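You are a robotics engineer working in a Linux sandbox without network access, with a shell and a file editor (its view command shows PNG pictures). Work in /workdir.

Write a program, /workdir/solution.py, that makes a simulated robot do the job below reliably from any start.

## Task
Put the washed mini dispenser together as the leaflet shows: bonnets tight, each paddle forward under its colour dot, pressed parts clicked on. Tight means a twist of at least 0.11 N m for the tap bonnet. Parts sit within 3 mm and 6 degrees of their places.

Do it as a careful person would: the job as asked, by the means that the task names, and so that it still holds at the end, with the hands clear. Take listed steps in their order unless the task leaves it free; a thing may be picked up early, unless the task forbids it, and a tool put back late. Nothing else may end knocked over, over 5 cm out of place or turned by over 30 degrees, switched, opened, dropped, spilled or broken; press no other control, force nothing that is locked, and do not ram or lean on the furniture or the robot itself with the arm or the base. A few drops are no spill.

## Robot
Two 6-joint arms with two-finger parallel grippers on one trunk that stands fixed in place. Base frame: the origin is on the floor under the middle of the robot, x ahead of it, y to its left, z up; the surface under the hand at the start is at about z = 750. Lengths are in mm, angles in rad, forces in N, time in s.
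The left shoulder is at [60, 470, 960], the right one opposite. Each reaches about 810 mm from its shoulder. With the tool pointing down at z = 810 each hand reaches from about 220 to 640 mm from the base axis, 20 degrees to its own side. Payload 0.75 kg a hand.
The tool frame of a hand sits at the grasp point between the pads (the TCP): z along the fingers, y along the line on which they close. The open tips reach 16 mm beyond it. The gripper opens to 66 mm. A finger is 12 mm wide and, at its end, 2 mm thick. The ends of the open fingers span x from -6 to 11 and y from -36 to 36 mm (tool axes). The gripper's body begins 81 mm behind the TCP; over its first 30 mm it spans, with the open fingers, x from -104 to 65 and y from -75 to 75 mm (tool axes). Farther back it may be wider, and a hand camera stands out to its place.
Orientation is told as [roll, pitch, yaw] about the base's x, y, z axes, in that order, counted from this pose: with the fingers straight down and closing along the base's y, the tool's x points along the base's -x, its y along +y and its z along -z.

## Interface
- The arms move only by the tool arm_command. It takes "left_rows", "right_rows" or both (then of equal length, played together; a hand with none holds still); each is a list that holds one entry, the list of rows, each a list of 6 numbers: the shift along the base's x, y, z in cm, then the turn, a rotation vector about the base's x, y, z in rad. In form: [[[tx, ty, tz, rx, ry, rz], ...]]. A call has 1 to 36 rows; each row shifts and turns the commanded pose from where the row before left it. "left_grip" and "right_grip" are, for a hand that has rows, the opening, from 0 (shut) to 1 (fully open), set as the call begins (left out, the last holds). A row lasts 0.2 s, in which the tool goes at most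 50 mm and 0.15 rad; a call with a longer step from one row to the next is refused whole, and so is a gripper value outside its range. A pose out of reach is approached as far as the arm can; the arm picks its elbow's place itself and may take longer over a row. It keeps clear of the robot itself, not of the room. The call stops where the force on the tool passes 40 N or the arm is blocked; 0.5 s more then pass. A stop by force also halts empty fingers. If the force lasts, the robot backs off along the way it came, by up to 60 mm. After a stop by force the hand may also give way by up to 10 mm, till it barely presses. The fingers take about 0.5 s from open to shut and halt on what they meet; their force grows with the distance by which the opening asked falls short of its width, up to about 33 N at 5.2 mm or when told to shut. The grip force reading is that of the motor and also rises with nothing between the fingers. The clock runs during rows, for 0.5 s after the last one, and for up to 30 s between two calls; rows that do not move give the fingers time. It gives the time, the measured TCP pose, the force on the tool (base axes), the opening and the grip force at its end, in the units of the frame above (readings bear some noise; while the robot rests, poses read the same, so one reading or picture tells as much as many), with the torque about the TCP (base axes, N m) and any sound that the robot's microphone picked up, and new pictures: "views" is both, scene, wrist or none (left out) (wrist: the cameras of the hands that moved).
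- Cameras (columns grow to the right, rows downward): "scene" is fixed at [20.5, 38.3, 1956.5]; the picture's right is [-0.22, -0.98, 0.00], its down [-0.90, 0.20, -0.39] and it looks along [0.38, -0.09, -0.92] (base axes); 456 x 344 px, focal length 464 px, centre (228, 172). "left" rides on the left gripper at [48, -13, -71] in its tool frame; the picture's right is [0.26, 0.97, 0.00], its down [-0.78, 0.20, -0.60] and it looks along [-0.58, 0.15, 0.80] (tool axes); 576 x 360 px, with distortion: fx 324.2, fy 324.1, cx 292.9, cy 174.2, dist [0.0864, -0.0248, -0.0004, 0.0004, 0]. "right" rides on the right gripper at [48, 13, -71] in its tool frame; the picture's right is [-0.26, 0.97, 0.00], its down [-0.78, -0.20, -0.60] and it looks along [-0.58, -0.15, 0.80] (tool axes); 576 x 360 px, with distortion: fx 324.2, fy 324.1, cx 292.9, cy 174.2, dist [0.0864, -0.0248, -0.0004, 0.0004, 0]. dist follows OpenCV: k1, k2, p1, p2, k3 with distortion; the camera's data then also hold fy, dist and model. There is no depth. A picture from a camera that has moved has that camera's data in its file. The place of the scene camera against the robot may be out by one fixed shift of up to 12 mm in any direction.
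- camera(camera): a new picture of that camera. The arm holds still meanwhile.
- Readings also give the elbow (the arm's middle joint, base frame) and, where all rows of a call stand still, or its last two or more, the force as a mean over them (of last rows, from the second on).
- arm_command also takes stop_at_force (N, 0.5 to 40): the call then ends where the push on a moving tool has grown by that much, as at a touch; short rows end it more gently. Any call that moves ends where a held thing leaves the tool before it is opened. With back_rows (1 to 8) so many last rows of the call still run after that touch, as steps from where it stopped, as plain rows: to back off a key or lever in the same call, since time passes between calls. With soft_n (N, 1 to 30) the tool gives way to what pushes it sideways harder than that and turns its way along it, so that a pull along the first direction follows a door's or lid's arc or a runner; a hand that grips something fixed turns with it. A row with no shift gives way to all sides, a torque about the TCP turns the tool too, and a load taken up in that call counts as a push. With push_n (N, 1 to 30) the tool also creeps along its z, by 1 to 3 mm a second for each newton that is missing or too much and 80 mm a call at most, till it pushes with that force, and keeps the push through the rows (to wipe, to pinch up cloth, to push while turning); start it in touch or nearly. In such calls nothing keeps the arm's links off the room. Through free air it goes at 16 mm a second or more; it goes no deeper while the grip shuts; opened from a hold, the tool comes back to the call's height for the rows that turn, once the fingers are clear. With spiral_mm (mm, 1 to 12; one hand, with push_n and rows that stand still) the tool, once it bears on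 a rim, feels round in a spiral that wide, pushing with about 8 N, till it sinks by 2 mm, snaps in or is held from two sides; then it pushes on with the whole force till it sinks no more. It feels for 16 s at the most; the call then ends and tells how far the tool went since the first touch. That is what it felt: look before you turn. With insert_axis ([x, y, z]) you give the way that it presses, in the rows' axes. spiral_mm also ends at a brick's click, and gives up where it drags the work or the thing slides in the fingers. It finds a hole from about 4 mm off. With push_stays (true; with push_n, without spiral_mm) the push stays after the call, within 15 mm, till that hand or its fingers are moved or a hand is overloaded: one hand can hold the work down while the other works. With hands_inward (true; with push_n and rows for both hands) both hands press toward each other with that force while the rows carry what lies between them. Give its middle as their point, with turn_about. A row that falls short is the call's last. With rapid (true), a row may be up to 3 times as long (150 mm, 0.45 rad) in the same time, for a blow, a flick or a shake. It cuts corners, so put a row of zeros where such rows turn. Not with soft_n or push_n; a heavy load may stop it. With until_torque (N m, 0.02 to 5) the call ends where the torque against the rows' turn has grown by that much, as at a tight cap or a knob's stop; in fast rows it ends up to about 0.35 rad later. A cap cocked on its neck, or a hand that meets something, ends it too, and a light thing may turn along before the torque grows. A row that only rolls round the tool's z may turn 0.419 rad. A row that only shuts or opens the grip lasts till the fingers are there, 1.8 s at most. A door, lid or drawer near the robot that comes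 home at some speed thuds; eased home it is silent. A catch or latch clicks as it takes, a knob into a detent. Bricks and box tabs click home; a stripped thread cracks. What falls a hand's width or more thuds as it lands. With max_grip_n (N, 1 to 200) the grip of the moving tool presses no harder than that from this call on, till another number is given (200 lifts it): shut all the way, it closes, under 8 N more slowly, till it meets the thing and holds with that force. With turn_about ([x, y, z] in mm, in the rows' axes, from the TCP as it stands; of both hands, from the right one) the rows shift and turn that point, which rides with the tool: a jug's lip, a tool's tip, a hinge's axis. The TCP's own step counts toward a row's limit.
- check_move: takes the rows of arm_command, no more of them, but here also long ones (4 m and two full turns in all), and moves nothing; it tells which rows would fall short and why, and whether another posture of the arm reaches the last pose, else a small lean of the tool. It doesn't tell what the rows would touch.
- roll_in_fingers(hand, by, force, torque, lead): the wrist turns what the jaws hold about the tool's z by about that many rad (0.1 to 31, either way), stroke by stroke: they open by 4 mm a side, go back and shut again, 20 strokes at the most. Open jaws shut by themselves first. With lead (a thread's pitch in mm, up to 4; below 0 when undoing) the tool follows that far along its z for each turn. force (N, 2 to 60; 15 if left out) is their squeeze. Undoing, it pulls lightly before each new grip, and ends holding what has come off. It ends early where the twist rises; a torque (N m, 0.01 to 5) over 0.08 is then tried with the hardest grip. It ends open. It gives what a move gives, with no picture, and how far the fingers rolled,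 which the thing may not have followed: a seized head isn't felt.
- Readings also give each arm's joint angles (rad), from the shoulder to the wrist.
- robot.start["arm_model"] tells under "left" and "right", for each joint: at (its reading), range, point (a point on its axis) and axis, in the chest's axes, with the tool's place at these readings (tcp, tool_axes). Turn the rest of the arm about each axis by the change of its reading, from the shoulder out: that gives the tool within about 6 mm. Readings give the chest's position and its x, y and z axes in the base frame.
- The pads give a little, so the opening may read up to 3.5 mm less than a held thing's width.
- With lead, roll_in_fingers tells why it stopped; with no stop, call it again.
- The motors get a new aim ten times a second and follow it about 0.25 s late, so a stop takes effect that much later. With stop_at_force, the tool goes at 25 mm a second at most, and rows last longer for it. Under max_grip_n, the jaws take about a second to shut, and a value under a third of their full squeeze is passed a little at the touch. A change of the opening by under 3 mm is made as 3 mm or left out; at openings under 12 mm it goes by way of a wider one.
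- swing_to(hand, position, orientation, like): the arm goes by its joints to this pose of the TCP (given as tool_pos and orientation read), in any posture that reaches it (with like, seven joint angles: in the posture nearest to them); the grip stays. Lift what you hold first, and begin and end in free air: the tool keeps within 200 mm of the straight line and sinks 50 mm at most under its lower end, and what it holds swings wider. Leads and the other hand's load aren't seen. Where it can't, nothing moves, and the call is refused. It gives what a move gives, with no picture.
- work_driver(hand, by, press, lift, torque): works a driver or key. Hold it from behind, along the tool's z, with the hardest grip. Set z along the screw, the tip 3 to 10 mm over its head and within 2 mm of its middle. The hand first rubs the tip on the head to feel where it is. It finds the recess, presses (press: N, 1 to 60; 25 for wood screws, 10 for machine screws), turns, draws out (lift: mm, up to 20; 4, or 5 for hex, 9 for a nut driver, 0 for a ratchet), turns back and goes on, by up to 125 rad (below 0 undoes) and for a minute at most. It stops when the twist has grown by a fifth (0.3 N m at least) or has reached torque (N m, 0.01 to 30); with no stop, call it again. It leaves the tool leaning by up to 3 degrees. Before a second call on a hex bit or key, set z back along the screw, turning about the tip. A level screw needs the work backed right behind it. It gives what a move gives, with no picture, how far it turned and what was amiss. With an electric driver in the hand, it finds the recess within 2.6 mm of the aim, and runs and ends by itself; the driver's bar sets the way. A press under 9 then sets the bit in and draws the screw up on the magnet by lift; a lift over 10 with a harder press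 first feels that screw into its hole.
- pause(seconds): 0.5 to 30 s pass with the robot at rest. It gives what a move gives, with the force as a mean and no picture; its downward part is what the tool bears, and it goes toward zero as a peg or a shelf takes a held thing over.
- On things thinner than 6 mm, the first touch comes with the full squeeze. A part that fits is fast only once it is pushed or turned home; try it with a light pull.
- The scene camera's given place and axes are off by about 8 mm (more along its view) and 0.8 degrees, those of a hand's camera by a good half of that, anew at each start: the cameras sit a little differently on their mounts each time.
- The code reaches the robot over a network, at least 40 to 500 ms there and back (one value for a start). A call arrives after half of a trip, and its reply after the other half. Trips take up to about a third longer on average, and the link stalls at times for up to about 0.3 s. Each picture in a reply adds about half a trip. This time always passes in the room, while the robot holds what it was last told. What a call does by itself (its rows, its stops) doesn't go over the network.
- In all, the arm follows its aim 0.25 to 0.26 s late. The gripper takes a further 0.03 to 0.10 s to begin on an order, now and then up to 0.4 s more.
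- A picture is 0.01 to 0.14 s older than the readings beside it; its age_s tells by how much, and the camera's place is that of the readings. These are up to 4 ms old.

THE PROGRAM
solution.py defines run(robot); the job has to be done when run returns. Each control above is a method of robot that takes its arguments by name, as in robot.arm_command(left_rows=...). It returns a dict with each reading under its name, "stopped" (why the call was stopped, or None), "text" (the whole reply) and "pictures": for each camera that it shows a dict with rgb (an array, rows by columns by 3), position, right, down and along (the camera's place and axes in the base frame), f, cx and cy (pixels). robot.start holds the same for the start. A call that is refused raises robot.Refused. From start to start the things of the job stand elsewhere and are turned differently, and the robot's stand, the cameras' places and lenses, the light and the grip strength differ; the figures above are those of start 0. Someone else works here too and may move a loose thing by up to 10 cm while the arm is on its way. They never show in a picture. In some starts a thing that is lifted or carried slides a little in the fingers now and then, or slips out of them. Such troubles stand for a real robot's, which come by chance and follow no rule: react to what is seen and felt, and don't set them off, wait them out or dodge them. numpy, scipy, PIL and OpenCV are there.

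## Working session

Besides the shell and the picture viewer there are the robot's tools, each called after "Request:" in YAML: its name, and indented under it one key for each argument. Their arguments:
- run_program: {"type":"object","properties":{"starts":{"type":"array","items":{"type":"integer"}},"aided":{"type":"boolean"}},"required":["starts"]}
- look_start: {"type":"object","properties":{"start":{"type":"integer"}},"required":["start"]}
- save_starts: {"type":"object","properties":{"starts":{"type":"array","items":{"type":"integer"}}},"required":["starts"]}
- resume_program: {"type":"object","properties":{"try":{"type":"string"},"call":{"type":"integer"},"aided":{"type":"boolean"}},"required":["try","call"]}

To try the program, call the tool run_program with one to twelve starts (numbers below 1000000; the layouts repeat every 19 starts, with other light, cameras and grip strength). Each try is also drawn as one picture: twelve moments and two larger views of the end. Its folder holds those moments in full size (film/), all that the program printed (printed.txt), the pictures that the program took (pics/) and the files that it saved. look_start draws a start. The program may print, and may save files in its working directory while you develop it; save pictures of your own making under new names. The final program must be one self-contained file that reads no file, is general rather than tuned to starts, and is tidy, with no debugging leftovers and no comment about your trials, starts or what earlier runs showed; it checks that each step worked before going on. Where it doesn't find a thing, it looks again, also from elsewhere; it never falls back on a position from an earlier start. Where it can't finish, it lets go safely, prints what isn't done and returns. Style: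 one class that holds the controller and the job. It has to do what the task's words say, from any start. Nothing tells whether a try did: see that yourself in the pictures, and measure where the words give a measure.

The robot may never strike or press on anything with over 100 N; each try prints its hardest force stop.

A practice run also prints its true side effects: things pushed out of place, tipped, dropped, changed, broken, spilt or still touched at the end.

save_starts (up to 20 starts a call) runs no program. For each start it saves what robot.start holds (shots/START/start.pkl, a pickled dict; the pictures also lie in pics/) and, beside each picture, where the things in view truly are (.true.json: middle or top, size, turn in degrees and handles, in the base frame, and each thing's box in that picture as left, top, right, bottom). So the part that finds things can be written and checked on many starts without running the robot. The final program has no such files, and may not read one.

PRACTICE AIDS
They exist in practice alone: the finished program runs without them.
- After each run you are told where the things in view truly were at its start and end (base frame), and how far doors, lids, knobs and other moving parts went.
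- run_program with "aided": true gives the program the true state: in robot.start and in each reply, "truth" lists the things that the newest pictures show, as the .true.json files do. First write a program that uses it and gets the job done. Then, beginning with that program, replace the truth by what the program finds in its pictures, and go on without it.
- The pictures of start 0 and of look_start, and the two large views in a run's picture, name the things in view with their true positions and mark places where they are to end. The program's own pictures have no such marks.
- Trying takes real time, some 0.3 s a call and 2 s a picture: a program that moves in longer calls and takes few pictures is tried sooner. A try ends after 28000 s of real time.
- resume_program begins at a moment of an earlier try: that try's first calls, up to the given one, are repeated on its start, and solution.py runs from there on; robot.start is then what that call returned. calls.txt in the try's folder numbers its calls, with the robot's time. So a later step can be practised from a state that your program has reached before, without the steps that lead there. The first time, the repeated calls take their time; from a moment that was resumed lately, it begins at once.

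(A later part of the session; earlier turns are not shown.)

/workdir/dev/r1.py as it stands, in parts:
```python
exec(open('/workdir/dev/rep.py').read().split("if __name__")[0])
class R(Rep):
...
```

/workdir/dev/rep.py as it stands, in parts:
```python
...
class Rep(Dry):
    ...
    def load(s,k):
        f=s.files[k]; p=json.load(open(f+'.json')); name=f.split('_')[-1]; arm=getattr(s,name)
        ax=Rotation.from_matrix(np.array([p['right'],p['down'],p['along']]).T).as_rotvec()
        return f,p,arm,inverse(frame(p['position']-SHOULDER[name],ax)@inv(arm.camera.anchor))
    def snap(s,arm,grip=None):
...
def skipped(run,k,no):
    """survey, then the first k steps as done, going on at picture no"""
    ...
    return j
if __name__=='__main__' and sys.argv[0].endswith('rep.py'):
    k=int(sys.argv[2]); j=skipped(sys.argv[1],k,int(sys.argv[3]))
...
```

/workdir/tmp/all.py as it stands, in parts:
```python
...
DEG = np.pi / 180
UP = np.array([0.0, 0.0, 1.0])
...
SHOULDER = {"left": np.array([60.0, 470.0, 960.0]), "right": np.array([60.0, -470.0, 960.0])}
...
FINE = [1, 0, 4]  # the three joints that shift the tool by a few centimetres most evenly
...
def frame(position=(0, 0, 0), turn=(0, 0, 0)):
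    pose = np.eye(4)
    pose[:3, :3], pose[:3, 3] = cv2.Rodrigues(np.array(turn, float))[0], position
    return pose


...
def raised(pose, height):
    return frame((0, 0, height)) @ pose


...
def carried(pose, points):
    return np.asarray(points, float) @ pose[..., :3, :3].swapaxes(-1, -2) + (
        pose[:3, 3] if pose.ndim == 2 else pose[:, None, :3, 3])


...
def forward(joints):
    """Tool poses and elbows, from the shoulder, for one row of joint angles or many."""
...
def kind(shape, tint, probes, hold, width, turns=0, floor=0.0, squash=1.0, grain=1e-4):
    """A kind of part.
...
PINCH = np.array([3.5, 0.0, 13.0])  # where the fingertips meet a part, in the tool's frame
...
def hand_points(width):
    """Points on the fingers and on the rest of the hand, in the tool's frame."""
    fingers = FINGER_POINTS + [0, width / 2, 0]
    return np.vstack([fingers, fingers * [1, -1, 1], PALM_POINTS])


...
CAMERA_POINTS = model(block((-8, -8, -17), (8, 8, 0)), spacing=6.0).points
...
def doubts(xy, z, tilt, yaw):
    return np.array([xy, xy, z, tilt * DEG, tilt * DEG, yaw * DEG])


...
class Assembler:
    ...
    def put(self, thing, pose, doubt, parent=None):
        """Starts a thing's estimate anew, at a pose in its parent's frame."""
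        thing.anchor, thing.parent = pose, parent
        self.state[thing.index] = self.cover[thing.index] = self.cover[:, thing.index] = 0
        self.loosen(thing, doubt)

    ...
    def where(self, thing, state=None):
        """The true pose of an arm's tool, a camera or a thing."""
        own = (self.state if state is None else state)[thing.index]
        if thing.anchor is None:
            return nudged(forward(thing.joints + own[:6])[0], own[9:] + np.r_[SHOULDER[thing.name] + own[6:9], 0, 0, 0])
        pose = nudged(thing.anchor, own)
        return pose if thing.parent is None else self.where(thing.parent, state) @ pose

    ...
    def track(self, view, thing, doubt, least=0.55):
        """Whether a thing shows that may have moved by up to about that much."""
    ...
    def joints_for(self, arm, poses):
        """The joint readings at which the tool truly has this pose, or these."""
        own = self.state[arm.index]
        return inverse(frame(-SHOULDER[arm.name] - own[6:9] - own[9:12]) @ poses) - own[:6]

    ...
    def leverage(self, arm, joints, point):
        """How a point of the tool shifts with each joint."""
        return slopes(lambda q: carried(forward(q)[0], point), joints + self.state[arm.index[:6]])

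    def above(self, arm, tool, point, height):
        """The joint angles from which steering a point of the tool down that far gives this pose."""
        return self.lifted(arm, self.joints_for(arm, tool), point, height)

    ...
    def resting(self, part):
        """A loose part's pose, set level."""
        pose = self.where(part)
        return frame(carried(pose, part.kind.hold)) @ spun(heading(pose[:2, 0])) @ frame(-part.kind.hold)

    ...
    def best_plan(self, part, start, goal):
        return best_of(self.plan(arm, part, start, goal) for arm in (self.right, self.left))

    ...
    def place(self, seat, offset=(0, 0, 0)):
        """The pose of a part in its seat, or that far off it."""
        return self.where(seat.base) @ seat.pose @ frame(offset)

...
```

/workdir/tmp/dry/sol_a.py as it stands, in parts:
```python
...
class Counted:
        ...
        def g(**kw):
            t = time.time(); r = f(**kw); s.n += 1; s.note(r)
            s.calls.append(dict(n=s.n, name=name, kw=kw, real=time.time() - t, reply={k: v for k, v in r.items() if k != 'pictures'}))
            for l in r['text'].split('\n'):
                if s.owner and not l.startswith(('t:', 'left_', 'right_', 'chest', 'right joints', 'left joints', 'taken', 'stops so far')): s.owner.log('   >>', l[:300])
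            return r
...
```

View /workdir/tmp/a.png

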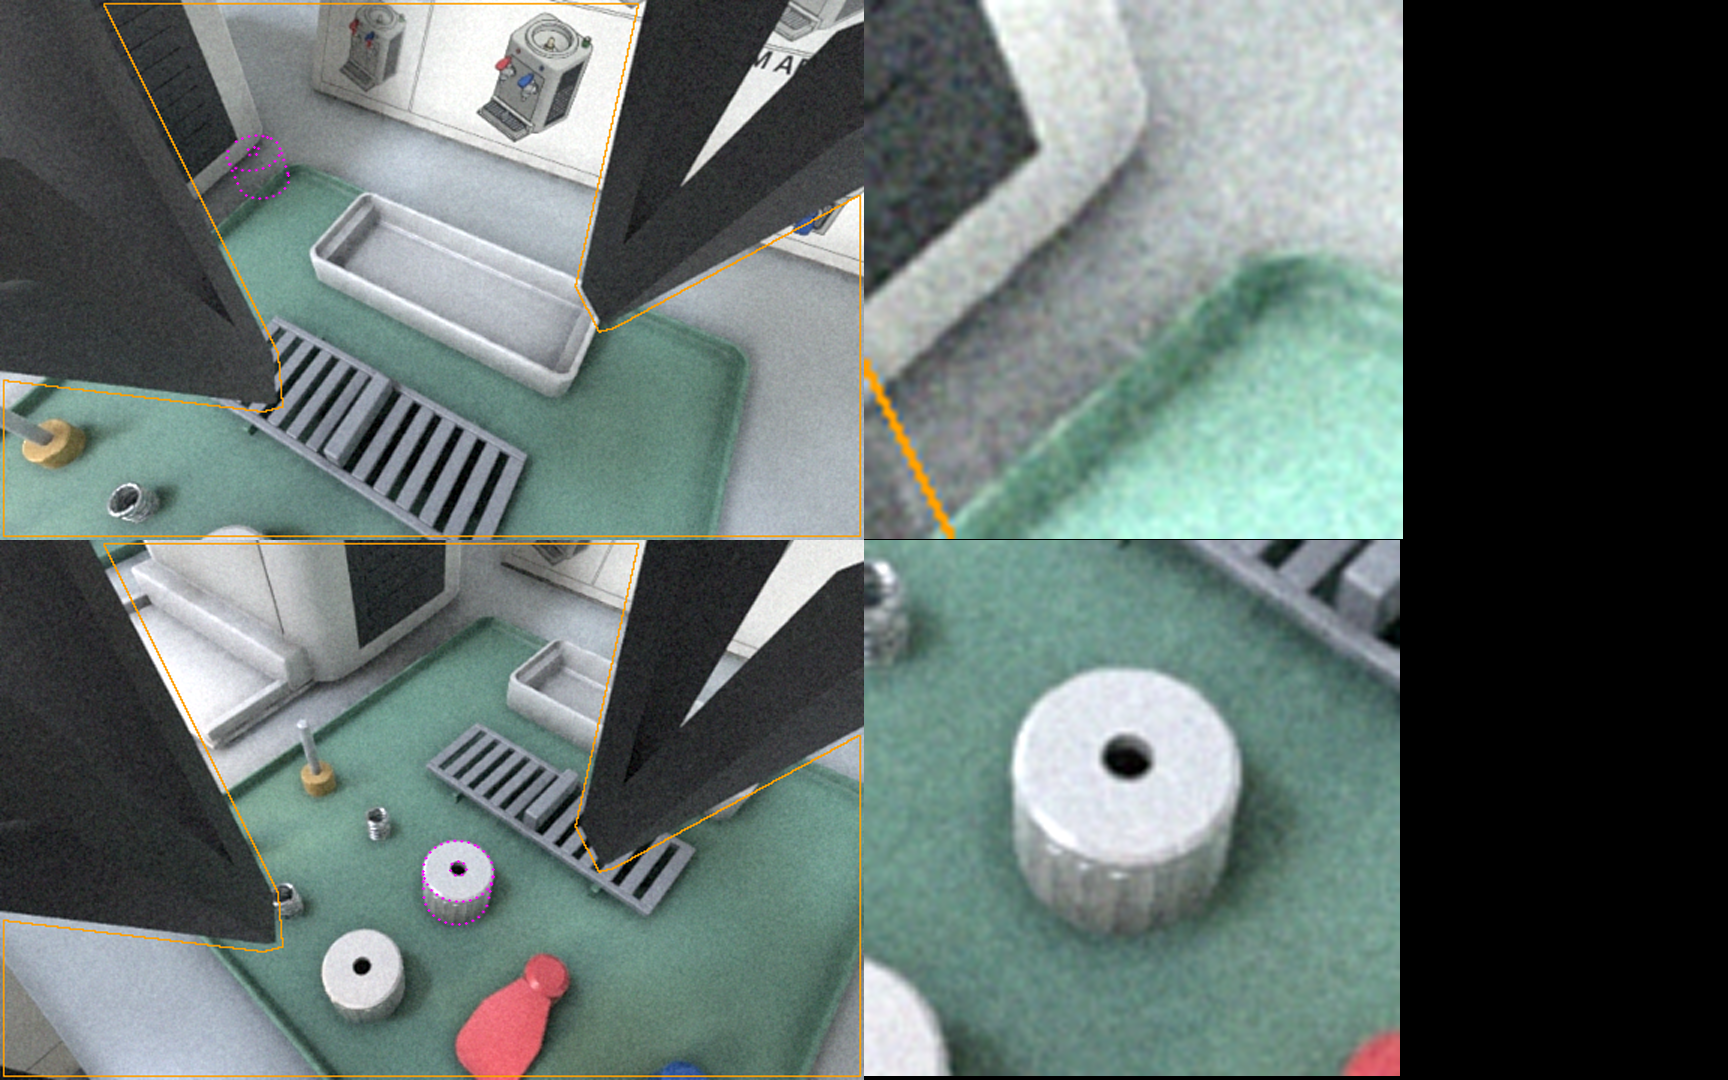

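```bash
cd /workdir && cat > dev/r2.py <<'EOF'
exec(open('/workdir/dev/rep.py').read().split("if __name__")[0])
j=skipped('041_start320',5,282); j.verbose=False; g=j.parts[5]; arm=j.right
j.put(g,frame((283.8,-5.4,750.3),-9*DEG*UP),doubts(3,1,1,3))
for k in range(j.at,j.at+9):
    f,p,a,q=j.load(k); arm.joints=q; arm.width=66; v=j.snap(arm); j.track(v,g,doubts(3,0,0,3))
    T=j.where(arm); print(f[-9:],'q',q,'pinch',inv(j.resting(g))[:3]@np.r_[carried(T,PINCH),1]-g.kind.hold,'z',T[:3,2],'read tcp',forward(q)[0][:3,3]+SHOULDER['right'])
pl=j.best_plan(g,j.resting(g),j.place(j.steps[5])); q=j.joints_for(arm,pl.tool); print(q,pl.tool[:3,2],forward(q)[0][:3,3]+SHOULDER['right'],j.state[arm.index])
print('above',j.above(arm,pl.tool,PINCH,16),'cond',np.linalg.svd(j.leverage(arm,q,PINCH)[:,FINE])[1],np.linalg.svd(j.leverage(arm,q,PINCH)[:,[1,3,4]])[1])
T=forward(q)[0]; T[:3,3]+=SHOULDER['right']; P=carried(T,hand_points(24)); print('nearest x',P[P[:,0].argmin()],'cam',carried(T@arm.camera.anchor,CAMERA_POINTS).min(0))
for w in ((32,14),(10,30),(0,22),(15,22),(0,32),(32,6)): print(w,inv(j.resting(g))[:3]@np.r_[carried(raised(pl.tool@frame(-w[0]*UP),w[1]),PINCH),1]-g.kind.hold)
EOF
python3 dev/r2.py | grep -v '^\[' | tail -19; (timeout 300 python3 dev/rep.py 041_start315 11 514 > tmp/rep315.txt 2>&1 &) ; timeout 300 python3 dev/rep.py 041_start318 11 550 > tmp/rep318.txt 2>&1; sleep 3; grep -A50 'STEP 11' tmp/rep315.txt | cut -c1-160;  grep -A60 'STEP 11' tmp/rep318.txt | cut -c1-160
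```

```text
red paddle (array([ 341.49, -382.22,  754.46]), -2)
blue paddle (array([ 339.28, -441.62,  754.18]), -2)
282_right q [ 1.36  0.7   1.42 -0.51  1.04  1.81] pinch [-14.09  -1.37  43.12] z [ 0.46 -0.08 -0.88] read tcp [248.38   3.74 812.82]
289_right q [ 1.36  0.67  1.39 -0.52  1.11  1.81] pinch [-11.75   1.89  72.01] z [ 0.48 -0.08 -0.87] read tcp [250.76   6.81 841.34]
291_right q [ 1.37  0.68  1.42 -0.52  1.07  1.82] pinch [-14.86  -0.19  57.85] z [ 0.48 -0.07 -0.88] read tcp [247.47   4.9  827.22]
299_right q [ 1.36  0.66  1.38 -0.53  1.1   1.81] pinch [-9.11  5.86 76.68] z [ 0.49 -0.06 -0.87] read tcp [253.93   9.91 845.97]
301_right q [ 1.36  0.68  1.41 -0.51  1.07  1.82] pinch [-14.41   0.41  58.73] z [ 0.47 -0.07 -0.88] read tcp [248.09   5.65 828.06]
308_right q [ 1.35  0.67  1.39 -0.51  1.08  1.81] pinch [-6.81  4.83 70.17] z [ 0.48 -0.06 -0.88] read tcp [256.49   8.62 839.68]
310_right q [ 1.36  0.68  1.4  -0.51  1.06  1.82] pinch [-14.28   2.8   57.91] z [ 0.47 -0.06 -0.88] read tcp [248.8    7.97 827.47]
318_right q [ 1.34  0.67  1.39 -0.5   1.05  1.81] pinch [-3.58  6.86 64.7 ] z [ 0.47 -0.05 -0.88] read tcp [260.43  10.08 834.65]
320_right q [ 1.36  0.68  1.41 -0.51  1.05  1.82] pinch [-12.79   2.14  55.72] z [ 0.47 -0.06 -0.88] read tcp [250.07   6.97 825.19]
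above [ 1.33  0.76  1.41 -0.54  0.99  1.85] cond [557.01 507.64 177.69] [551.33 209.86 144.57]
nearest x [144.64  -8.84 952.7 ] cam [171.67  17.05 806.08]
(32, 14) [-15.02   0.    42.25]
(10, 30) [-4.69 -0.   38.83]
(0, 22) [-0.  0. 22.]
(15, 22) [-7.04 -0.   35.24]
(0, 32) [-0.  0. 32.]
(32, 6) [-15.02   0.    34.25]
[45] STEP 11 bonnet
[45] plan right bonnet 5.1
[45] plan left bonnet -inf
[45] take right bonnet 5.1 lean 15
[45] route 1 2 30 [20. 20.]
[514] pic bonnet OK share 0.97 n 152 surprise 3.6 step [ 1.15 -1.61 -2.64  0.17 -0.06 -0.16] [ 303.   -366.57  753.1 ]
[514] pic bonnet OK share 0.99 n 152 surprise 1.6 step [ 1.15 -1.52 -2.88  0.19 -0.13 -0.15] [ 304.68 -365.28  753.3 ]
[514] pic blue paddle OK share 0.96 n 53 surprise 3.3 step [ 2.13 -2.57 -0.21 -0.32  0.76  1.01] [ 350.68 -486.67  753.42]
[514] at grasp [-0.   -0.01 -0.    0.05 -0.01  0.09]
[514] width 32.0 9
[520] pic bonnet OK share 0.92 n 172 surprise 1.7 step [-0.21  0.19 -1.33  0.15 -0.2  -0.01] [ 304.28 -366.23  789.55]
[520] spin merit 3.92749326944711
[520] route 5 3 120 [20.    3.22]
[523] pic dispenser OK share 0.89 n 122 surprise 2.8 step [ 1.79 -2.21 -2.59  0.09  0.95 -0.55] [446.29 -92.09 750.  ]
[523] pic dispenser OK share 0.89 n 122 surprise 2.3 step [ 1.8  -2.17 -2.57  0.09  0.97 -0.56] [446.16 -92.05 750.  ]
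[523] pic dispenser OK share 0.89 n 122 surprise 1.1 step [ 1.77 -2.09 -2.57  0.08  0.97 -0.59] [445.94 -91.98 750.  ]
[523] pic spring OK share 0.75 n 36 surprise 2.5 step [ 1.18 -0.1   0.03 -0.07 -0.29 -0.36] [ 355.34 -140.49  914.29]
[523] pic bonnet OK share 0.88 n 172 surprise 0.4 step [ 0.   -0.08  0.03 -0.04 -0.08  0.12] [ 355.87 -141.36  955.69]
[523] pic bonnet OK share 0.87 n 172 surprise 0.3 step [ 0.02 -0.08  0.01 -0.07 -0.15  0.26] [ 355.85 -141.35  955.71]
[523] pic bonnet OK share 0.87 n 173 surprise 0.3 step [ 0.02 -0.08 -0.   -0.12 -0.78  0.72] [ 355.84 -141.36  955.71]
[523] seen part [-0.13  0.01 46.89 -2.27 -2.59 -0.01]
[526] pic dispenser OK share 0.87 n 156 surprise 1.1 step [ 0.12  0.28  0.07 -0.1   0.01  0.07] [446.12 -92.12 750.  ]
[526] pic dispenser OK share 0.87 n 156 surprise 1.0 step [ 0.08  0.26  0.13 -0.11 -0.    0.08] [446.17 -92.17 750.  ]
[526] pic dispenser OK share 0.85 n 157 surprise 1.0 step [ 0.04  0.24  0.06 -0.11 -0.04  0.11] [446.14 -92.23 750.  ]
[526] pic bonnet OK share 0.87 n 173 surprise 0.5 step [-0.04  0.01 -0.09  0.05 -0.14  0.01] [ 356.05 -140.9   934.32]
[526] pic bonnet OK share 0.86 n 174 surprise 0.3 step [-0.05  0.02 -0.13  0.02 -0.24  0.02] [ 356.05 -140.93  934.36]
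[526] pic bonnet OK share 0.83 n 171 surprise 1.0 step [ 0.05 -0.25 -0.93  4.36  0.18  0.58] [ 355.36 -141.36  934.64]
[526] seen part [ 0.13  0.48 25.52 -0.58 -0.43 -0.14]
[526] settled part [ 0.   -0.   24.   -0.39 -0.23 -0.17]
[526] lower 8 0 0 part [ 0.   -0.   16.    0.23  0.43 -0.18]
[526] lower 8 0.0 0 part [ 0.   -0.    8.    0.84  1.07  0.18]
[542] pic dispenser OK share 1.00 n 188 surprise 1.0 step [ 0.21  0.2   0.15  0.02  0.12 -0.07] [446.23 -91.95 750.  ]
[542] pic bonnet NO share 0.30 n 122 surprise 3.3 step [-2.12 -2.2  -1.29 -1.09  1.02  1.13] [ 356.37 -141.06  914.8 ]
[542] pic bonnet NO share 0.34 n 123 surprise 2.4 step [-2.26 -3.02  1.57 -0.96  0.54  0.55] [ 356.37 -141.06  914.8 ]
[542] pic bonnet NO share 0.35 n 127 surprise 3.8 step [-7.68  0.07  6.01 -2.37  8.35 10.14] [ 356.37 -141.06  914.8 ]
[542] route 1 2 30 [11.39 20.  ]
[544] pic dispenser OK share 0.96 n 164 surprise 1.3 step [-0.92  0.01 -0.35  0.01 -0.02 -0.04] [446.6  -92.27 750.  ]
[544] pic spike OK share 0.93 n 70 surprise 1.6 step [-1.12  0.06 -0.07  0.02  0.21  0.21] [487.01 -92.31 948.09]
[544] pic pan OK share 0.99 n 196 surprise 2.5 step [-0.08 -1.1  -0.79 -0.15 -0.36 -0.28] [356.89 -94.39 757.79]
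[544] pic grille OK share 0.84 n 469 surprise 2.1 step [ 0.06 -0.8  -0.6  -0.35  0.33  0.15] [356.11 -95.14 775.68]
[544] pic bonnet OK share 0.97 n 75 surprise 0.8 step [ 0.09  0.21 -0.19  0.13 -0.03 -0.02] [355.07 -45.42 908.97]
[544] pic bonnet NO share 0.35 n 104 surprise 2.9 step [-1.73 -2.55 -0.94 -0.64  0.51  0.48] [ 356.75 -141.5   914.81]
[544] pic bonnet NO share 0.42 n 102 surprise 2.4 step [-1.13 -3.73  0.04 -0.66  1.19  1.15] [ 356.75 -141.5   914.81]
[544] pic bonnet NO share 0.59 n 109 surprise 2.8 step [ 1.81 -2.35 -5.01 -6.07  6.39  6.21] [ 356.75 -141.5   914.81]
[544] route 1 2 30 [20. 20.]
[546] pic dispenser OK share 0.95 n 176 surprise 0.7 step [ 0.16 -0.5  -0.06  0.02  0.    0.04] [446.55 -92.36 750.  ]
[546] pic bonnet OK share 0.97 n 69 surprise 0.5 step [ 0.08  0.07 -0.11 -0.02  0.09  0.1 ] [355.   -45.44 909.02]
[546] pic bonnet NO share 0.36 n 92 surprise 2.7 step [-2.27  1.48  1.26  0.97  0.18  0.22] [ 356.73 -141.54  914.81]
[546] pic bonnet NO share 0.39 n 96 surprise 3.1 step [-2.79  4.65  1.25 -0.24 -0.25 -0.49] [ 356.73 -141.54  914.81]
[546] pic bonnet NO share 0.36 n 69 surprise 2.4 step [-3.68  0.72  9.85  1.5  -2.2  -4.57] [ 356.73 -141.54  914.81]
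[546] route 1 2 30 [20. 20.]
[45] STEP 11 bonnet
[45] plan right bonnet 6.7
[45] plan left bonnet -inf
[45] take right bonnet 6.7 lean 0
[45] route 1 2 30 [20. 20.]
[550] pic bonnet OK share 0.91 n 149 surprise 1.7 step [ 1.03 -0.52  0.21  0.29 -0.06 -0.02] [ 409.14 -369.77  753.07]
[550] pic blue paddle OK share 0.93 n 138 surprise 1.1 step [ 0.44  0.02  0.15 -0.19  0.12 -0.05] [ 453.62 -490.34  754.29]
[550] at grasp [ 0.   -0.01 -0.    0.04  0.01  0.01]
[550] width 32.0 9
[556] pic bonnet OK share 0.84 n 158 surprise 1.6 step [ 0.08 -0.33  1.16  0.67  0.15 -0.36] [ 408.56 -371.42  788.67]
[556] pic bonnet OK share 0.87 n 157 surprise 1.0 step [ 0.07 -0.36  1.25  0.72  0.1  -0.38] [ 408.59 -371.43  788.58]
[556] pic bonnet OK share 0.86 n 158 surprise 0.6 step [ 0.07 -0.38  1.28  0.74 -0.96  0.95] [ 408.59 -371.44  788.55]
[556] spin merit 3.261733743033305
[556] route 6 3 62 [20.    3.01]
[558] pic dispenser NO share 0.67 n 126 surprise 1.5 step [ 2.41 -0.41 -0.89 -0.05 -0.14  0.26] [ 558.7  -100.05  750.  ]
[558] pic dispenser NO share 0.67 n 126 surprise 1.3 step [ 2.46 -0.39 -0.92 -0.05 -0.12  0.25] [ 558.7  -100.05  750.  ]
[558] pic dispenser NO share 0.65 n 127 surprise 0.9 step [ 2.36 -0.41 -0.91 -0.06 -0.17  0.29] [ 558.7  -100.05  750.  ]
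[558] pic spike OK share 0.79 n 91 surprise 0.7 step [ 0.97  0.76  0.65 -0.22  0.16  0.04] [598.72 -99.33 947.99]
[558] pic grille OK share 0.86 n 342 surprise 1.2 step [ 0.86  0.39 -0.33 -0.24  0.04  0.52] [469.77 -97.32 776.23]
[558] pic bonnet OK share 0.74 n 158 surprise 0.7 step [-0.03 -0.1   0.18 -0.06  0.11 -0.14] [ 464.8  -144.92  954.32]
[558] pic bonnet OK share 0.77 n 159 surprise 0.4 step [-0.05 -0.11  0.21 -0.09  0.11 -0.18] [ 464.82 -144.93  954.3 ]
[558] pic bonnet OK share 0.73 n 157 surprise 0.4 step [-0.06 -0.12  0.28 -0.02 -0.87  1.  ] [ 464.86 -144.93  954.23]
[558] seen part [-2.65  0.57 45.51 -2.25 -1.5   0.1 ]
[561] pic dispenser OK share 0.81 n 104 surprise 2.4 step [ 0.65 -1.16 -0.95 -0.06 -0.21  0.19] [557.26 -98.75 750.  ]
[561] pic dispenser OK share 0.80 n 105 surprise 1.3 step [ 0.89 -1.3  -1.15 -0.02 -0.14  0.17] [556.99 -98.66 750.  ]
[561] pic dispenser OK share 0.81 n 105 surprise 0.5 step [ 0.96 -1.34 -1.24 -0.01 -0.12  0.17] [556.88 -98.68 750.  ]
[561] pic grille OK share 0.80 n 369 surprise 1.1 step [-0.41  0.08 -0.11  0.01 -0.12  0.01] [469.06 -97.41 776.38]
[561] pic bonnet OK share 0.68 n 158 surprise 0.5 step [ 0.   -0.04  0.07  0.15  0.06 -0.1 ] [ 463.82 -144.94  935.33]
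[561] pic bonnet OK share 0.68 n 157 surprise 0.4 step [ 0.04 -0.07  0.26  0.17  0.15 -0.18] [ 463.89 -144.86  935.17]
[561] pic bonnet OK share 0.69 n 157 surprise 1.7 step [ 0.07 -0.68  1.    4.35 -0.67  1.3 ] [ 463.85 -144.84  934.21]
[561] seen part [-1.66  0.04 26.53 -0.63 -0.65 -0.16]
[561] settled part [-0.    0.   24.   -0.67 -0.69  0.07]
[561] lower 8 0 0 part [ 0.   -0.   16.   -0.08 -0.18  0.07]
[561] lower 8 0.0 0 part [ 0.   -0.    8.    0.49  0.3   0.08]
[561] lower 8 0.0 0 part [-0.    0.    6.    0.63  0.41  0.08]
[571] pic dispenser OK share 0.96 n 190 surprise 0.8 step [ 0.11  0.33  0.09 -0.03  0.09 -0.1 ] [557.33 -98.65 750.  ]
[571] pic spike OK share 0.87 n 86 surprise 1.5 step [-0.37  0.32 -0.08 -0.19  0.04  0.01] [597.69 -99.88 948.14]
[571] pic grille OK share 0.90 n 354 surprise 0.5 step [ 0.    0.11 -0.06 -0.08 -0.08  0.02] [469.19 -97.53 776.5 ]
[571] pic bonnet NO share 0.67 n 151 surprise 0.8 step [ 0.16 -0.11 -0.84 -0.09  0.08  0.07] [ 465.78 -144.97  914.8 ]
[571] pic bonnet NO share 0.67 n 151 surprise 0.6 step [ 0.14 -0.02 -1.07 -0.18  0.08  0.06] [ 465.78 -144.97  914.8 ]
[571] pic bonnet NO share 0.68 n 152 surprise 0.2 step [ 0.15  0.   -1.1  -0.23  0.08  0.06] [ 465.78 -144.97  914.8 ]
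[571] route 1 2 30 [15.42 20.  ]
[571] DIVERGED 84 []
[573] pic dispenser NO share 0.62 n 216 surprise 0.4 step [ 0.19 -0.07  0.04  0.    0.04 -0.02] [557.25 -98.63 750.  ]
[573] pic dispenser NO share 0.62 n 216 surprise 0.3 step [ 0.22 -0.06  0.06 -0.    0.05 -0.03] [557.25 -98.63 750.  ]
[573] pic dispenser NO share 0.61 n 216 surprise 0.3 step [ 0.24 -0.06  0.09 -0.    0.07 -0.05] [557.25 -98.63 750.  ]
[573] pic grille OK share 0.76 n 338 surprise 0.5 step [-0.02  0.02 -0.27  0.01 -0.04 -0.06] [469.13 -97.58 776.59]
[573] pic bonnet OK share 0.71 n 173 surprise 0.7 step [ 0.09 -0.47 -0.67  0.26 -0.15 -0.11] [ 464.99 -145.24  914.97]
[573] pic bonnet OK share 0.71 n 173 surprise 0.6 step [ 0.03 -0.48 -0.78  0.37 -0.25 -0.19] [ 464.93 -145.32  915.09]
[573] pic bonnet OK share 0.71 n 164 surprise 1.1 step [ 0.32 -1.32  0.86  4.05  1.05  0.92] [ 465.16 -144.89  913.31]
[573] misfit bonnet [-0.51 -0.13  6.17  0.16  0.28  0.07] False  
[573] strokes [('r', 11, 11.1), ('r', 17, 10.8), ('r', 17, 9.7), ('r', 17, 8.7), ('r', 17, 8.0), ('r', 16, 8.6), ('r', 16, 8.2), ('r', 16, 7.8), ('r', 15, 8.2),
[573] route 1 2 30 [9.05 9.4 ]
[573] DIVERGED 320 []
[577] pic dispenser NO None [557.17 -98.65 750.  ]
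[577] pic dispenser NO None [557.17 -98.65 750.  ]
[577] pic dispenser NO None [557.17 -98.65 750.  ]
[577] pic bonnet NO None [ 464.99 -145.24  914.97]
[577] pic bonnet NO None [ 464.99 -145.24  914.97]
[577] pic bonnet NO None [ 464.99 -145.24  914.97]
[577] route 1 2 30 [20. 20.]
```

```bash
cd /workdir && grep -ln check_move dev/*.py; grep -rh -m3 'check_move\|fall short\|falls short\|itself' runs/*/dev.txt runs/*/printed.txt 2>/dev/null | cut -c1-260 | sort | uniq -c | sort -rn | head -12; grep -h '>>' runs/03[3-9]_*/dev.txt | sed 's/^\[[^]]*\]//; s/[0-9.]\+/N/g' | cut -c1-200 | sort | uniq -c | sort -rn | head -20; awk '{if(NR>1) printf "%s:%.1f ", $1,$2-p; p=$2}' runs/041_start318/calls.txt | tr ' ' '\n' | sed -n 455,510p | tr '\n' ' '; echo;  awk '{if(NR>1) printf "%s:%.1f ", $1,$2-p; p=$2}' runs/041_start315/calls.txt | tr ' ' '\n' | sed -n 440,495p | tr '\n' ' '
```

```text
dev/x12.py
      1 {'stopped': None, 'text': 'right hand would fall short: row 1 (row 1: the arm is stretched; short by 110.0 mm and 0.0 rad; no clear posture reaches the last pose from here)', 'right hand would fall short': 'row 1 (row 1: the arm is stretched; short by 110.0 mm
      1 [162 113s] -150 775 25 0 right hand would fall short: row 15, 16, 17, 18, 19, 20, 21, 22, 23, 24, 25, 26, 27, 28, 29, 30, 31 (row 15: the arm would meet the robot's body; short by 4.0 mm and 0.0 rad; no clear posture reaches the last pose from here)
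      1 [161 111s] -150 775 0 -35 right hand would fall short: row 19, 20, 21, 22, 23, 24, 25, 26, 27, 28, 29, 30, 31 (row 19: the arm would meet the robot's body; short by 3.0 mm and 0.017 rad; no clear posture reaches the last pose from here)
      1 [160 111s] -150 775 0 0 right hand would fall short: row 19, 20, 21, 22, 23, 24, 25, 26, 27, 28, 29, 30, 31 (row 19: the arm would meet the robot's body; short by 12.0 mm and 0.035 rad; no clear posture reaches the last pose from here)
      1 [153 74s] -150 775 25 0 right hand would fall short: row 17, 18, 19, 20, 21, 22, 23, 24, 25, 26, 27, 28, 29, 30, 31 (row 17: the arm would meet the robot's body; short by 4.0 mm and 0.017 rad; no clear posture reaches the last pose from here)
      1 [152 73s] -150 775 0 -35 right hand would fall short: row 19, 20, 21, 22, 23, 24, 25, 26, 27, 28, 29, 30, 31 (row 19: the arm would meet the robot's body; short by 3.0 mm and 0.017 rad; no clear posture reaches the last pose from here)
      1 [151 72s] -150 775 0 0 right hand would fall short: row 19, 20, 21, 22, 23, 24, 25, 26, 27, 28, 29, 30, 31 (row 19: the arm would meet the robot's body; short by 12.0 mm and 0.035 rad; no clear posture reaches the last pose from here)
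    538     >> head pan, tilt: [-N, N]
    168     >> heard: snap
     19     >> right hand out of reach, approached as far as the arm can: row N (row N: the arm is stretched; short by N mm and N rad)
      5     >> stopped in row N (right hand): the torque grew by the amount asked; the commanded pose is now the measured one
      4     >> stopped in row N (left hand): the torque grew by the amount asked; the commanded pose is now the measured one
      4     >> stopped in row N (left hand): the held thing left the tool; the commanded pose is now the measured one
      4     >> heard: thud
      3     >> stopped in row N (right hand): the held thing left the tool; the commanded pose is now the measured one
      3     >> heard: pop
      2     >> right hand out of reach, approached as far as the arm can: row N (row N: joint N, N at its end (N is at the shoulder); short by N mm and N rad)
      2     >> right hand out of reach, approached as far as the arm can: row N (row N: joint N at its end (N is at the shoulder); short by N mm and N rad)
      1     >> stopped in row N (right hand): the arm was blocked; the commanded pose is now the measured one
      1     >> right hand out of reach, approached as far as the arm can: row N (row N: the arm can't take that pose from this posture; short by N mm and N rad)
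456:1.8 457:1.1 458:6.8 459:5.8 460:6.5 461:5.8 462:6.6 463:5.8 464:6.6 465:5.8 466:0.7 467:1.8 468:7.0 469:5.8 470:6.6 471:5.6 472:6.2 473:5.2 474:4.2 475:3.4 476:0.8 477:5.0 478:3.3 479:0.8 480:1.9 481:1.1 482:4.2 483:3.4 484:0.8 485:4.7 486:3.4 487:0.8 488:1.2 489:3.0 490:5.9 491:0.7 492:2.4 493:2.4 494:1.2 495:1.1 496:2.6 497:0.8 498:6.3 499:0.8 500:3.1 501:1.4 502:0.8 503:1.8 504:1.2 505:2.0 506:2.0 507:1.4 508:1.6 509:0.9 510:2.4 511:1.0 
441:0.8 442:4.4 443:4.1 444:0.8 445:4.7 446:4.1 447:0.8 448:2.4 449:4.1 450:4.0 451:0.8 452:1.3 453:2.8 454:8.3 455:0.8 456:2.2 457:2.4 458:1.2 459:1.4 460:2.4 461:0.8 462:6.3 463:0.8 464:3.6 465:2.0 466:0.9 467:2.9 468:2.0 469:1.4 470:1.5 471:1.2 472:1.4 473:1.4 474:1.4 475:1.4 476:2.0 477:2.0 478:2.2 479:1.8 480:1.0 481:2.9 482:1.0 483:2.6 484:0.8 485:3.6 486:0.8 487:3.2 488:0.8 489:2.6 490:0.8 491:2.8 492:0.8 493:3.8 494:0.8 495:3.9 496:0.8 
```

```bash
cd /workdir && cat dev/x12.py; grep -h 'would\|fall' runs/*/dev.txt | cut -c1-75,150-330 | sed 's/row [0-9, ]* (row/(row/' | head -50; awk '{if(NR>1) printf "%s:%.1f ", $1,$2-p; p=$2}' runs/041_start318/calls.txt | tr ' ' '\n' | sed -n 508,535p | tr '\n' ' '; ls runs/041_start318/pics | grep -c 'png'; ls runs/041_start318/pics/*.png | grep -v scene | awk -F/ '{print $NF}' | grep -n '^5[4-9]'
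```

```text
RESUME = '022_start3/cp_134'
def experiment(j):
    R = j.right; j.robot.owner = None
    part = j.parts[1]; S = j.seats()
    plan = j.plan(R, part, j.place(S[1]))
    tool = plan.tool
    j.follow(R, [j.above(R, tool, PINCH, 16)], grip=35, pace=12.0)
    j.steer(R, PINCH, carried(tool, PINCH) + 2 * UP); j.settle(R, PINCH, carried(tool, PINCH), within=1.0, tries=2)
    j.grip(R, 0, max_grip_n=200)
    for d in ((0, 1, 0), (0, -1, 0), (1, 0, 0), (-1, 0, 0)):
        d = np.array(d, float)
        j.follow(R, [j.joints_for(R, frame(6 * d) @ tool)], force=6 * d, pace=3.0); r = j.robot.camera(camera='scene'); j.reply['truth'] = r.get('truth')
        j.log('push', d, j.true('collar'), j.true('disp'))
    j.relax(R); j.withdraw(R, 40); j.park(R)
    out = []
    for y, z, lean, sw in product((-150, -50, 50), (775, 1000), (0, 25, 40), (0, -35)):
        poses = [frame((x, y, z)) @ tool_axes(heading(np.array([x, y, 0]) - SHOULDER['right']) + sw * DEG, lean * DEG) for x in np.arange(400, 90, -10)]
        here = frame(SHOULDER['right']) @ forward(R.aim)[0]
        rows = np.array([step_to(a, b) for a, b in zip([here] + poses, poses)]) * [.1, .1, .1, 1, 1, 1]
        try:
            t = j.robot.check_move(right_rows=[rows.tolist()])['text']
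        except Exception as e:
            t = repr(e)
        j.log(y, z, lean, sw, t[:330].replace('\n', ' | '))
[2 5s]    >> right hand out of reach, approached as far as the arm can: rowad)
[9 30s]    >> right hand out of reach, approached as far as the arm can: rod)
[123 439s]    >> right hand out of reach, approached as far as the arm can: rad)
[127 447s]    >> right hand out of reach, approached as far as the arm can: rad)
[128 449s]    >> right hand out of reach, approached as far as the arm can: rad)
[129 450s]    >> right hand out of reach, approached as far as the arm can: rad)
[130 453s]    >> right hand out of reach, approached as far as the arm can:ad)
[131 454s]    >> right hand out of reach, approached as far as the arm can:ad)
[152 501s]    >> right hand out of reach, approached as far as the arm can:2 rad)
[154 505s]    >> right hand out of reach, approached as far as the arm can: rad)
[103 94s]    >> right hand out of reach, approached as far as the arm can:  rad)
[160 111s] -150 775 0 0 right hand would fall short: row 19, 20, 21, 22, 23ody; short by 12.0 mm and 0.035 rad; no clear posture reaches the last pose from here)
[161 111s] -150 775 0 -35 right hand would fall short: row 19, 20, 21, 22,  body; short by 3.0 mm and 0.017 rad; no clear posture reaches the last pose from here)
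[162 113s] -150 775 25 0 right hand would fall short: row 15, 16, 17, 18, 1eet the robot's body; short by 4.0 mm and 0.0 rad; no clear posture reaches the last pose from here)
[163 114s] -150 775 25 -35 right hand would fall short: row 15, 16, 17, 18, meet the robot's body; short by 10.0 mm and 0.017 rad; no clear posture reaches the last pose from here)
[164 115s] -150 775 40 0 right hand would fall short: (row 1: the arm can't take that pose from this posture; short by 81.0 mm and 0.175 rad; no clear posture reaches the last pose from here)
[165 116s] -150 775 40 -35 right hand would fall short: row 14, 15, 16, 17,ould meet the robot's body; short by 11.0 mm and 0.017 rad; no clear posture reaches the last pose from here)
[172 119s] -50 775 0 0 right hand would fall short: row 19, 20, 21, 22, 23,dy; short by 12.0 mm and 0.017 rad; no clear posture reaches the last pose from here)
[173 120s] -50 775 0 -35 right hand would fall short: row 19, 20, 21, 22, 2body; short by 6.0 mm and 0.017 rad; no clear posture reaches the last pose from here)
[174 120s] -50 775 25 0 right hand would fall short: row 16, 17, 18, 19, 20he robot's body; short by 13.0 mm and 0.017 rad; no clear posture reaches the last pose from here)
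[175 121s] -50 775 25 -35 right hand would fall short: row 15, 16, 17, 18, meet the robot's body; short by 9.0 mm and 0.017 rad; no clear posture reaches the last pose from here)
[176 122s] -50 775 40 0 right hand would fall short: row 1, 2, 3, 4, 5, 14,: the arm can't take that pose from this posture; short by 30.0 mm and 0.052 rad; no clear posture reaches the last pose from here)
[177 123s] -50 775 40 -35 right hand would fall short: row 14, 15, 16, 17, uld meet the robot's body; short by 8.0 mm and 0.017 rad; no clear posture reaches the last pose from here)
[184 126s] 50 775 0 0 right hand would fall short: row 1, 2, 3, 4, 19, 20, s at the shoulder); short by 23.0 mm and 0.035 rad; no clear posture reaches the last pose from here)
[185 127s] 50 775 0 -35 right hand would fall short: row 1, 2, 3, 4, 19, 20 is at the shoulder); short by 23.0 mm and 0.017 rad; no clear posture reaches the last pose from here)
[186 128s] 50 775 25 0 right hand would fall short: row 16, 17, 18, 19, 20,e robot's body; short by 11.0 mm and 0.017 rad; no clear posture reaches the last pose from here)
[187 129s] 50 775 25 -35 right hand would fall short: row 15, 16, 17, 18, 1eet the robot's body; short by 6.0 mm and 0.017 rad; no clear posture reaches the last pose from here)
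[188 130s] 50 775 40 0 right hand would fall short: row 14, 15, 16, 17, 18, meet the robot's body; short by 4.0 mm and 0.0 rad; no clear posture reaches the last pose from here)
[189 131s] 50 775 40 -35 right hand would fall short: row 14, 15, 16, 17, 1ld meet the robot's body; short by 6.0 mm and 0.017 rad; no clear posture reaches the last pose from here)
[190 132s] 50 1000 0 0 right hand would fall short: row 1, 2, 3, 4, 5, 6, 7and 0.14 rad; another posture of the arm reaches the last pose)
[191 133s] 50 1000 0 -35 right hand would fall short: row 1, 2, 3, 4, 5, 6,m and 0.052 rad; another posture of the arm reaches the last pose)
[151 72s] -150 775 0 0 right hand would fall short: row 19, 20, 21, 22, 23,dy; short by 12.0 mm and 0.035 rad; no clear posture reaches the last pose from here)
[152 73s] -150 775 0 -35 right hand would fall short: row 19, 20, 21, 22, 2body; short by 3.0 mm and 0.017 rad; no clear posture reaches the last pose from here)
[153 74s] -150 775 25 0 right hand would fall short: row 17, 18, 19, 20, 21obot's body; short by 4.0 mm and 0.017 rad; no clear posture reaches the last pose from here)
[154 75s] -150 775 25 -35 right hand would fall short: row 15, 16, 17, 18, meet the robot's body; short by 10.0 mm and 0.017 rad; no clear posture reaches the last pose from here)
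[155 76s] -150 775 40 0 right hand would fall short: (row 1: the arm can't take that pose from this posture; short by 80.0 mm and 0.175 rad; no clear posture reaches the last pose from here)
[156 77s] -150 775 40 -35 right hand would fall short: row 14, 15, 16, 17, uld meet the robot's body; short by 10.0 mm and 0.017 rad; no clear posture reaches the last pose from here)
[163 80s] -50 775 0 0 right hand would fall short: row 19, 20, 21, 22, 23, y; short by 11.0 mm and 0.017 rad; no clear posture reaches the last pose from here)
[164 81s] -50 775 0 -35 right hand would fall short: row 19, 20, 21, 22, 23ody; short by 6.0 mm and 0.017 rad; no clear posture reaches the last pose from here)
[165 82s] -50 775 25 0 right hand would fall short: row 18, 19, 20, 21, 22,s body; short by 9.0 mm and 0.017 rad; no clear posture reaches the last pose from here)
[166 83s] -50 775 25 -35 right hand would fall short: row 15, 16, 17, 18, 1eet the robot's body; short by 8.0 mm and 0.017 rad; no clear posture reaches the last pose from here)
[167 84s] -50 775 40 0 right hand would fall short: (row 1: the arm can't take that pose from this posture; short by 33.0 mm and 0.07 rad; no clear posture reaches the last pose from here)
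[168 85s] -50 775 40 -35 right hand would fall short: row 14, 15, 16, 17, 1ld meet the robot's body; short by 8.0 mm and 0.017 rad; no clear posture reaches the last pose from here)
[175 89s] 50 775 0 0 right hand would fall short: row 1, 2, 3, 19, 20, 21,  the shoulder); short by 20.0 mm and 0.035 rad; no clear posture reaches the last pose from here)
[176 89s] 50 775 0 -35 right hand would fall short: row 1, 2, 3, 19, 20, 21at the shoulder); short by 21.0 mm and 0.017 rad; no clear posture reaches the last pose from here)
[177 90s] 50 775 25 0 right hand would fall short: row 18, 19, 20, 21, 22,  body; short by 8.0 mm and 0.017 rad; no clear posture reaches the last pose from here)
[178 91s] 50 775 25 -35 right hand would fall short: row 15, 16, 17, 18, 19et the robot's body; short by 6.0 mm and 0.017 rad; no clear posture reaches the last pose from here)
[179 93s] 50 775 40 0 right hand would fall short: row 15, 16, 17, 18, 19,  the robot's body; short by 11.0 mm and 0.017 rad; no clear posture reaches the last pose from here)
[180 94s] 50 775 40 -35 right hand would fall short: row 14, 15, 16, 17, 18d meet the robot's body; short by 5.0 mm and 0.0 rad; no clear posture reaches the last pose from here)
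[181 94s] 50 1000 0 0 right hand would fall short: row 1, 2, 3, 4, 5, 6, 7,nd 0.122 rad; another posture of the arm reaches the last pose)
509:0.9 510:2.4 511:1.0 512:3.2 513:0.8 514:1.4 515:2.5 516:7.2 517:0.8 518:2.7 519:2.4 520:1.2 521:1.0 522:2.6 523:0.8 524:8.0 525:2.6 526:2.2 527:1.8 528:1.0 529:2.9 530:1.0 531:3.1 532:0.8 533:2.7 534:2.6 535:1.3 536:1.0 190
112:543_right.png
113:546_right.png
114:550_right.png
115:556_right.png
116:558_right.png
117:561_right.png
118:571_right.png
119:573_right.png
120:577_right.png
121:583_right.png
122:590_right.png
123:592_right.png
124:598_right.png
```

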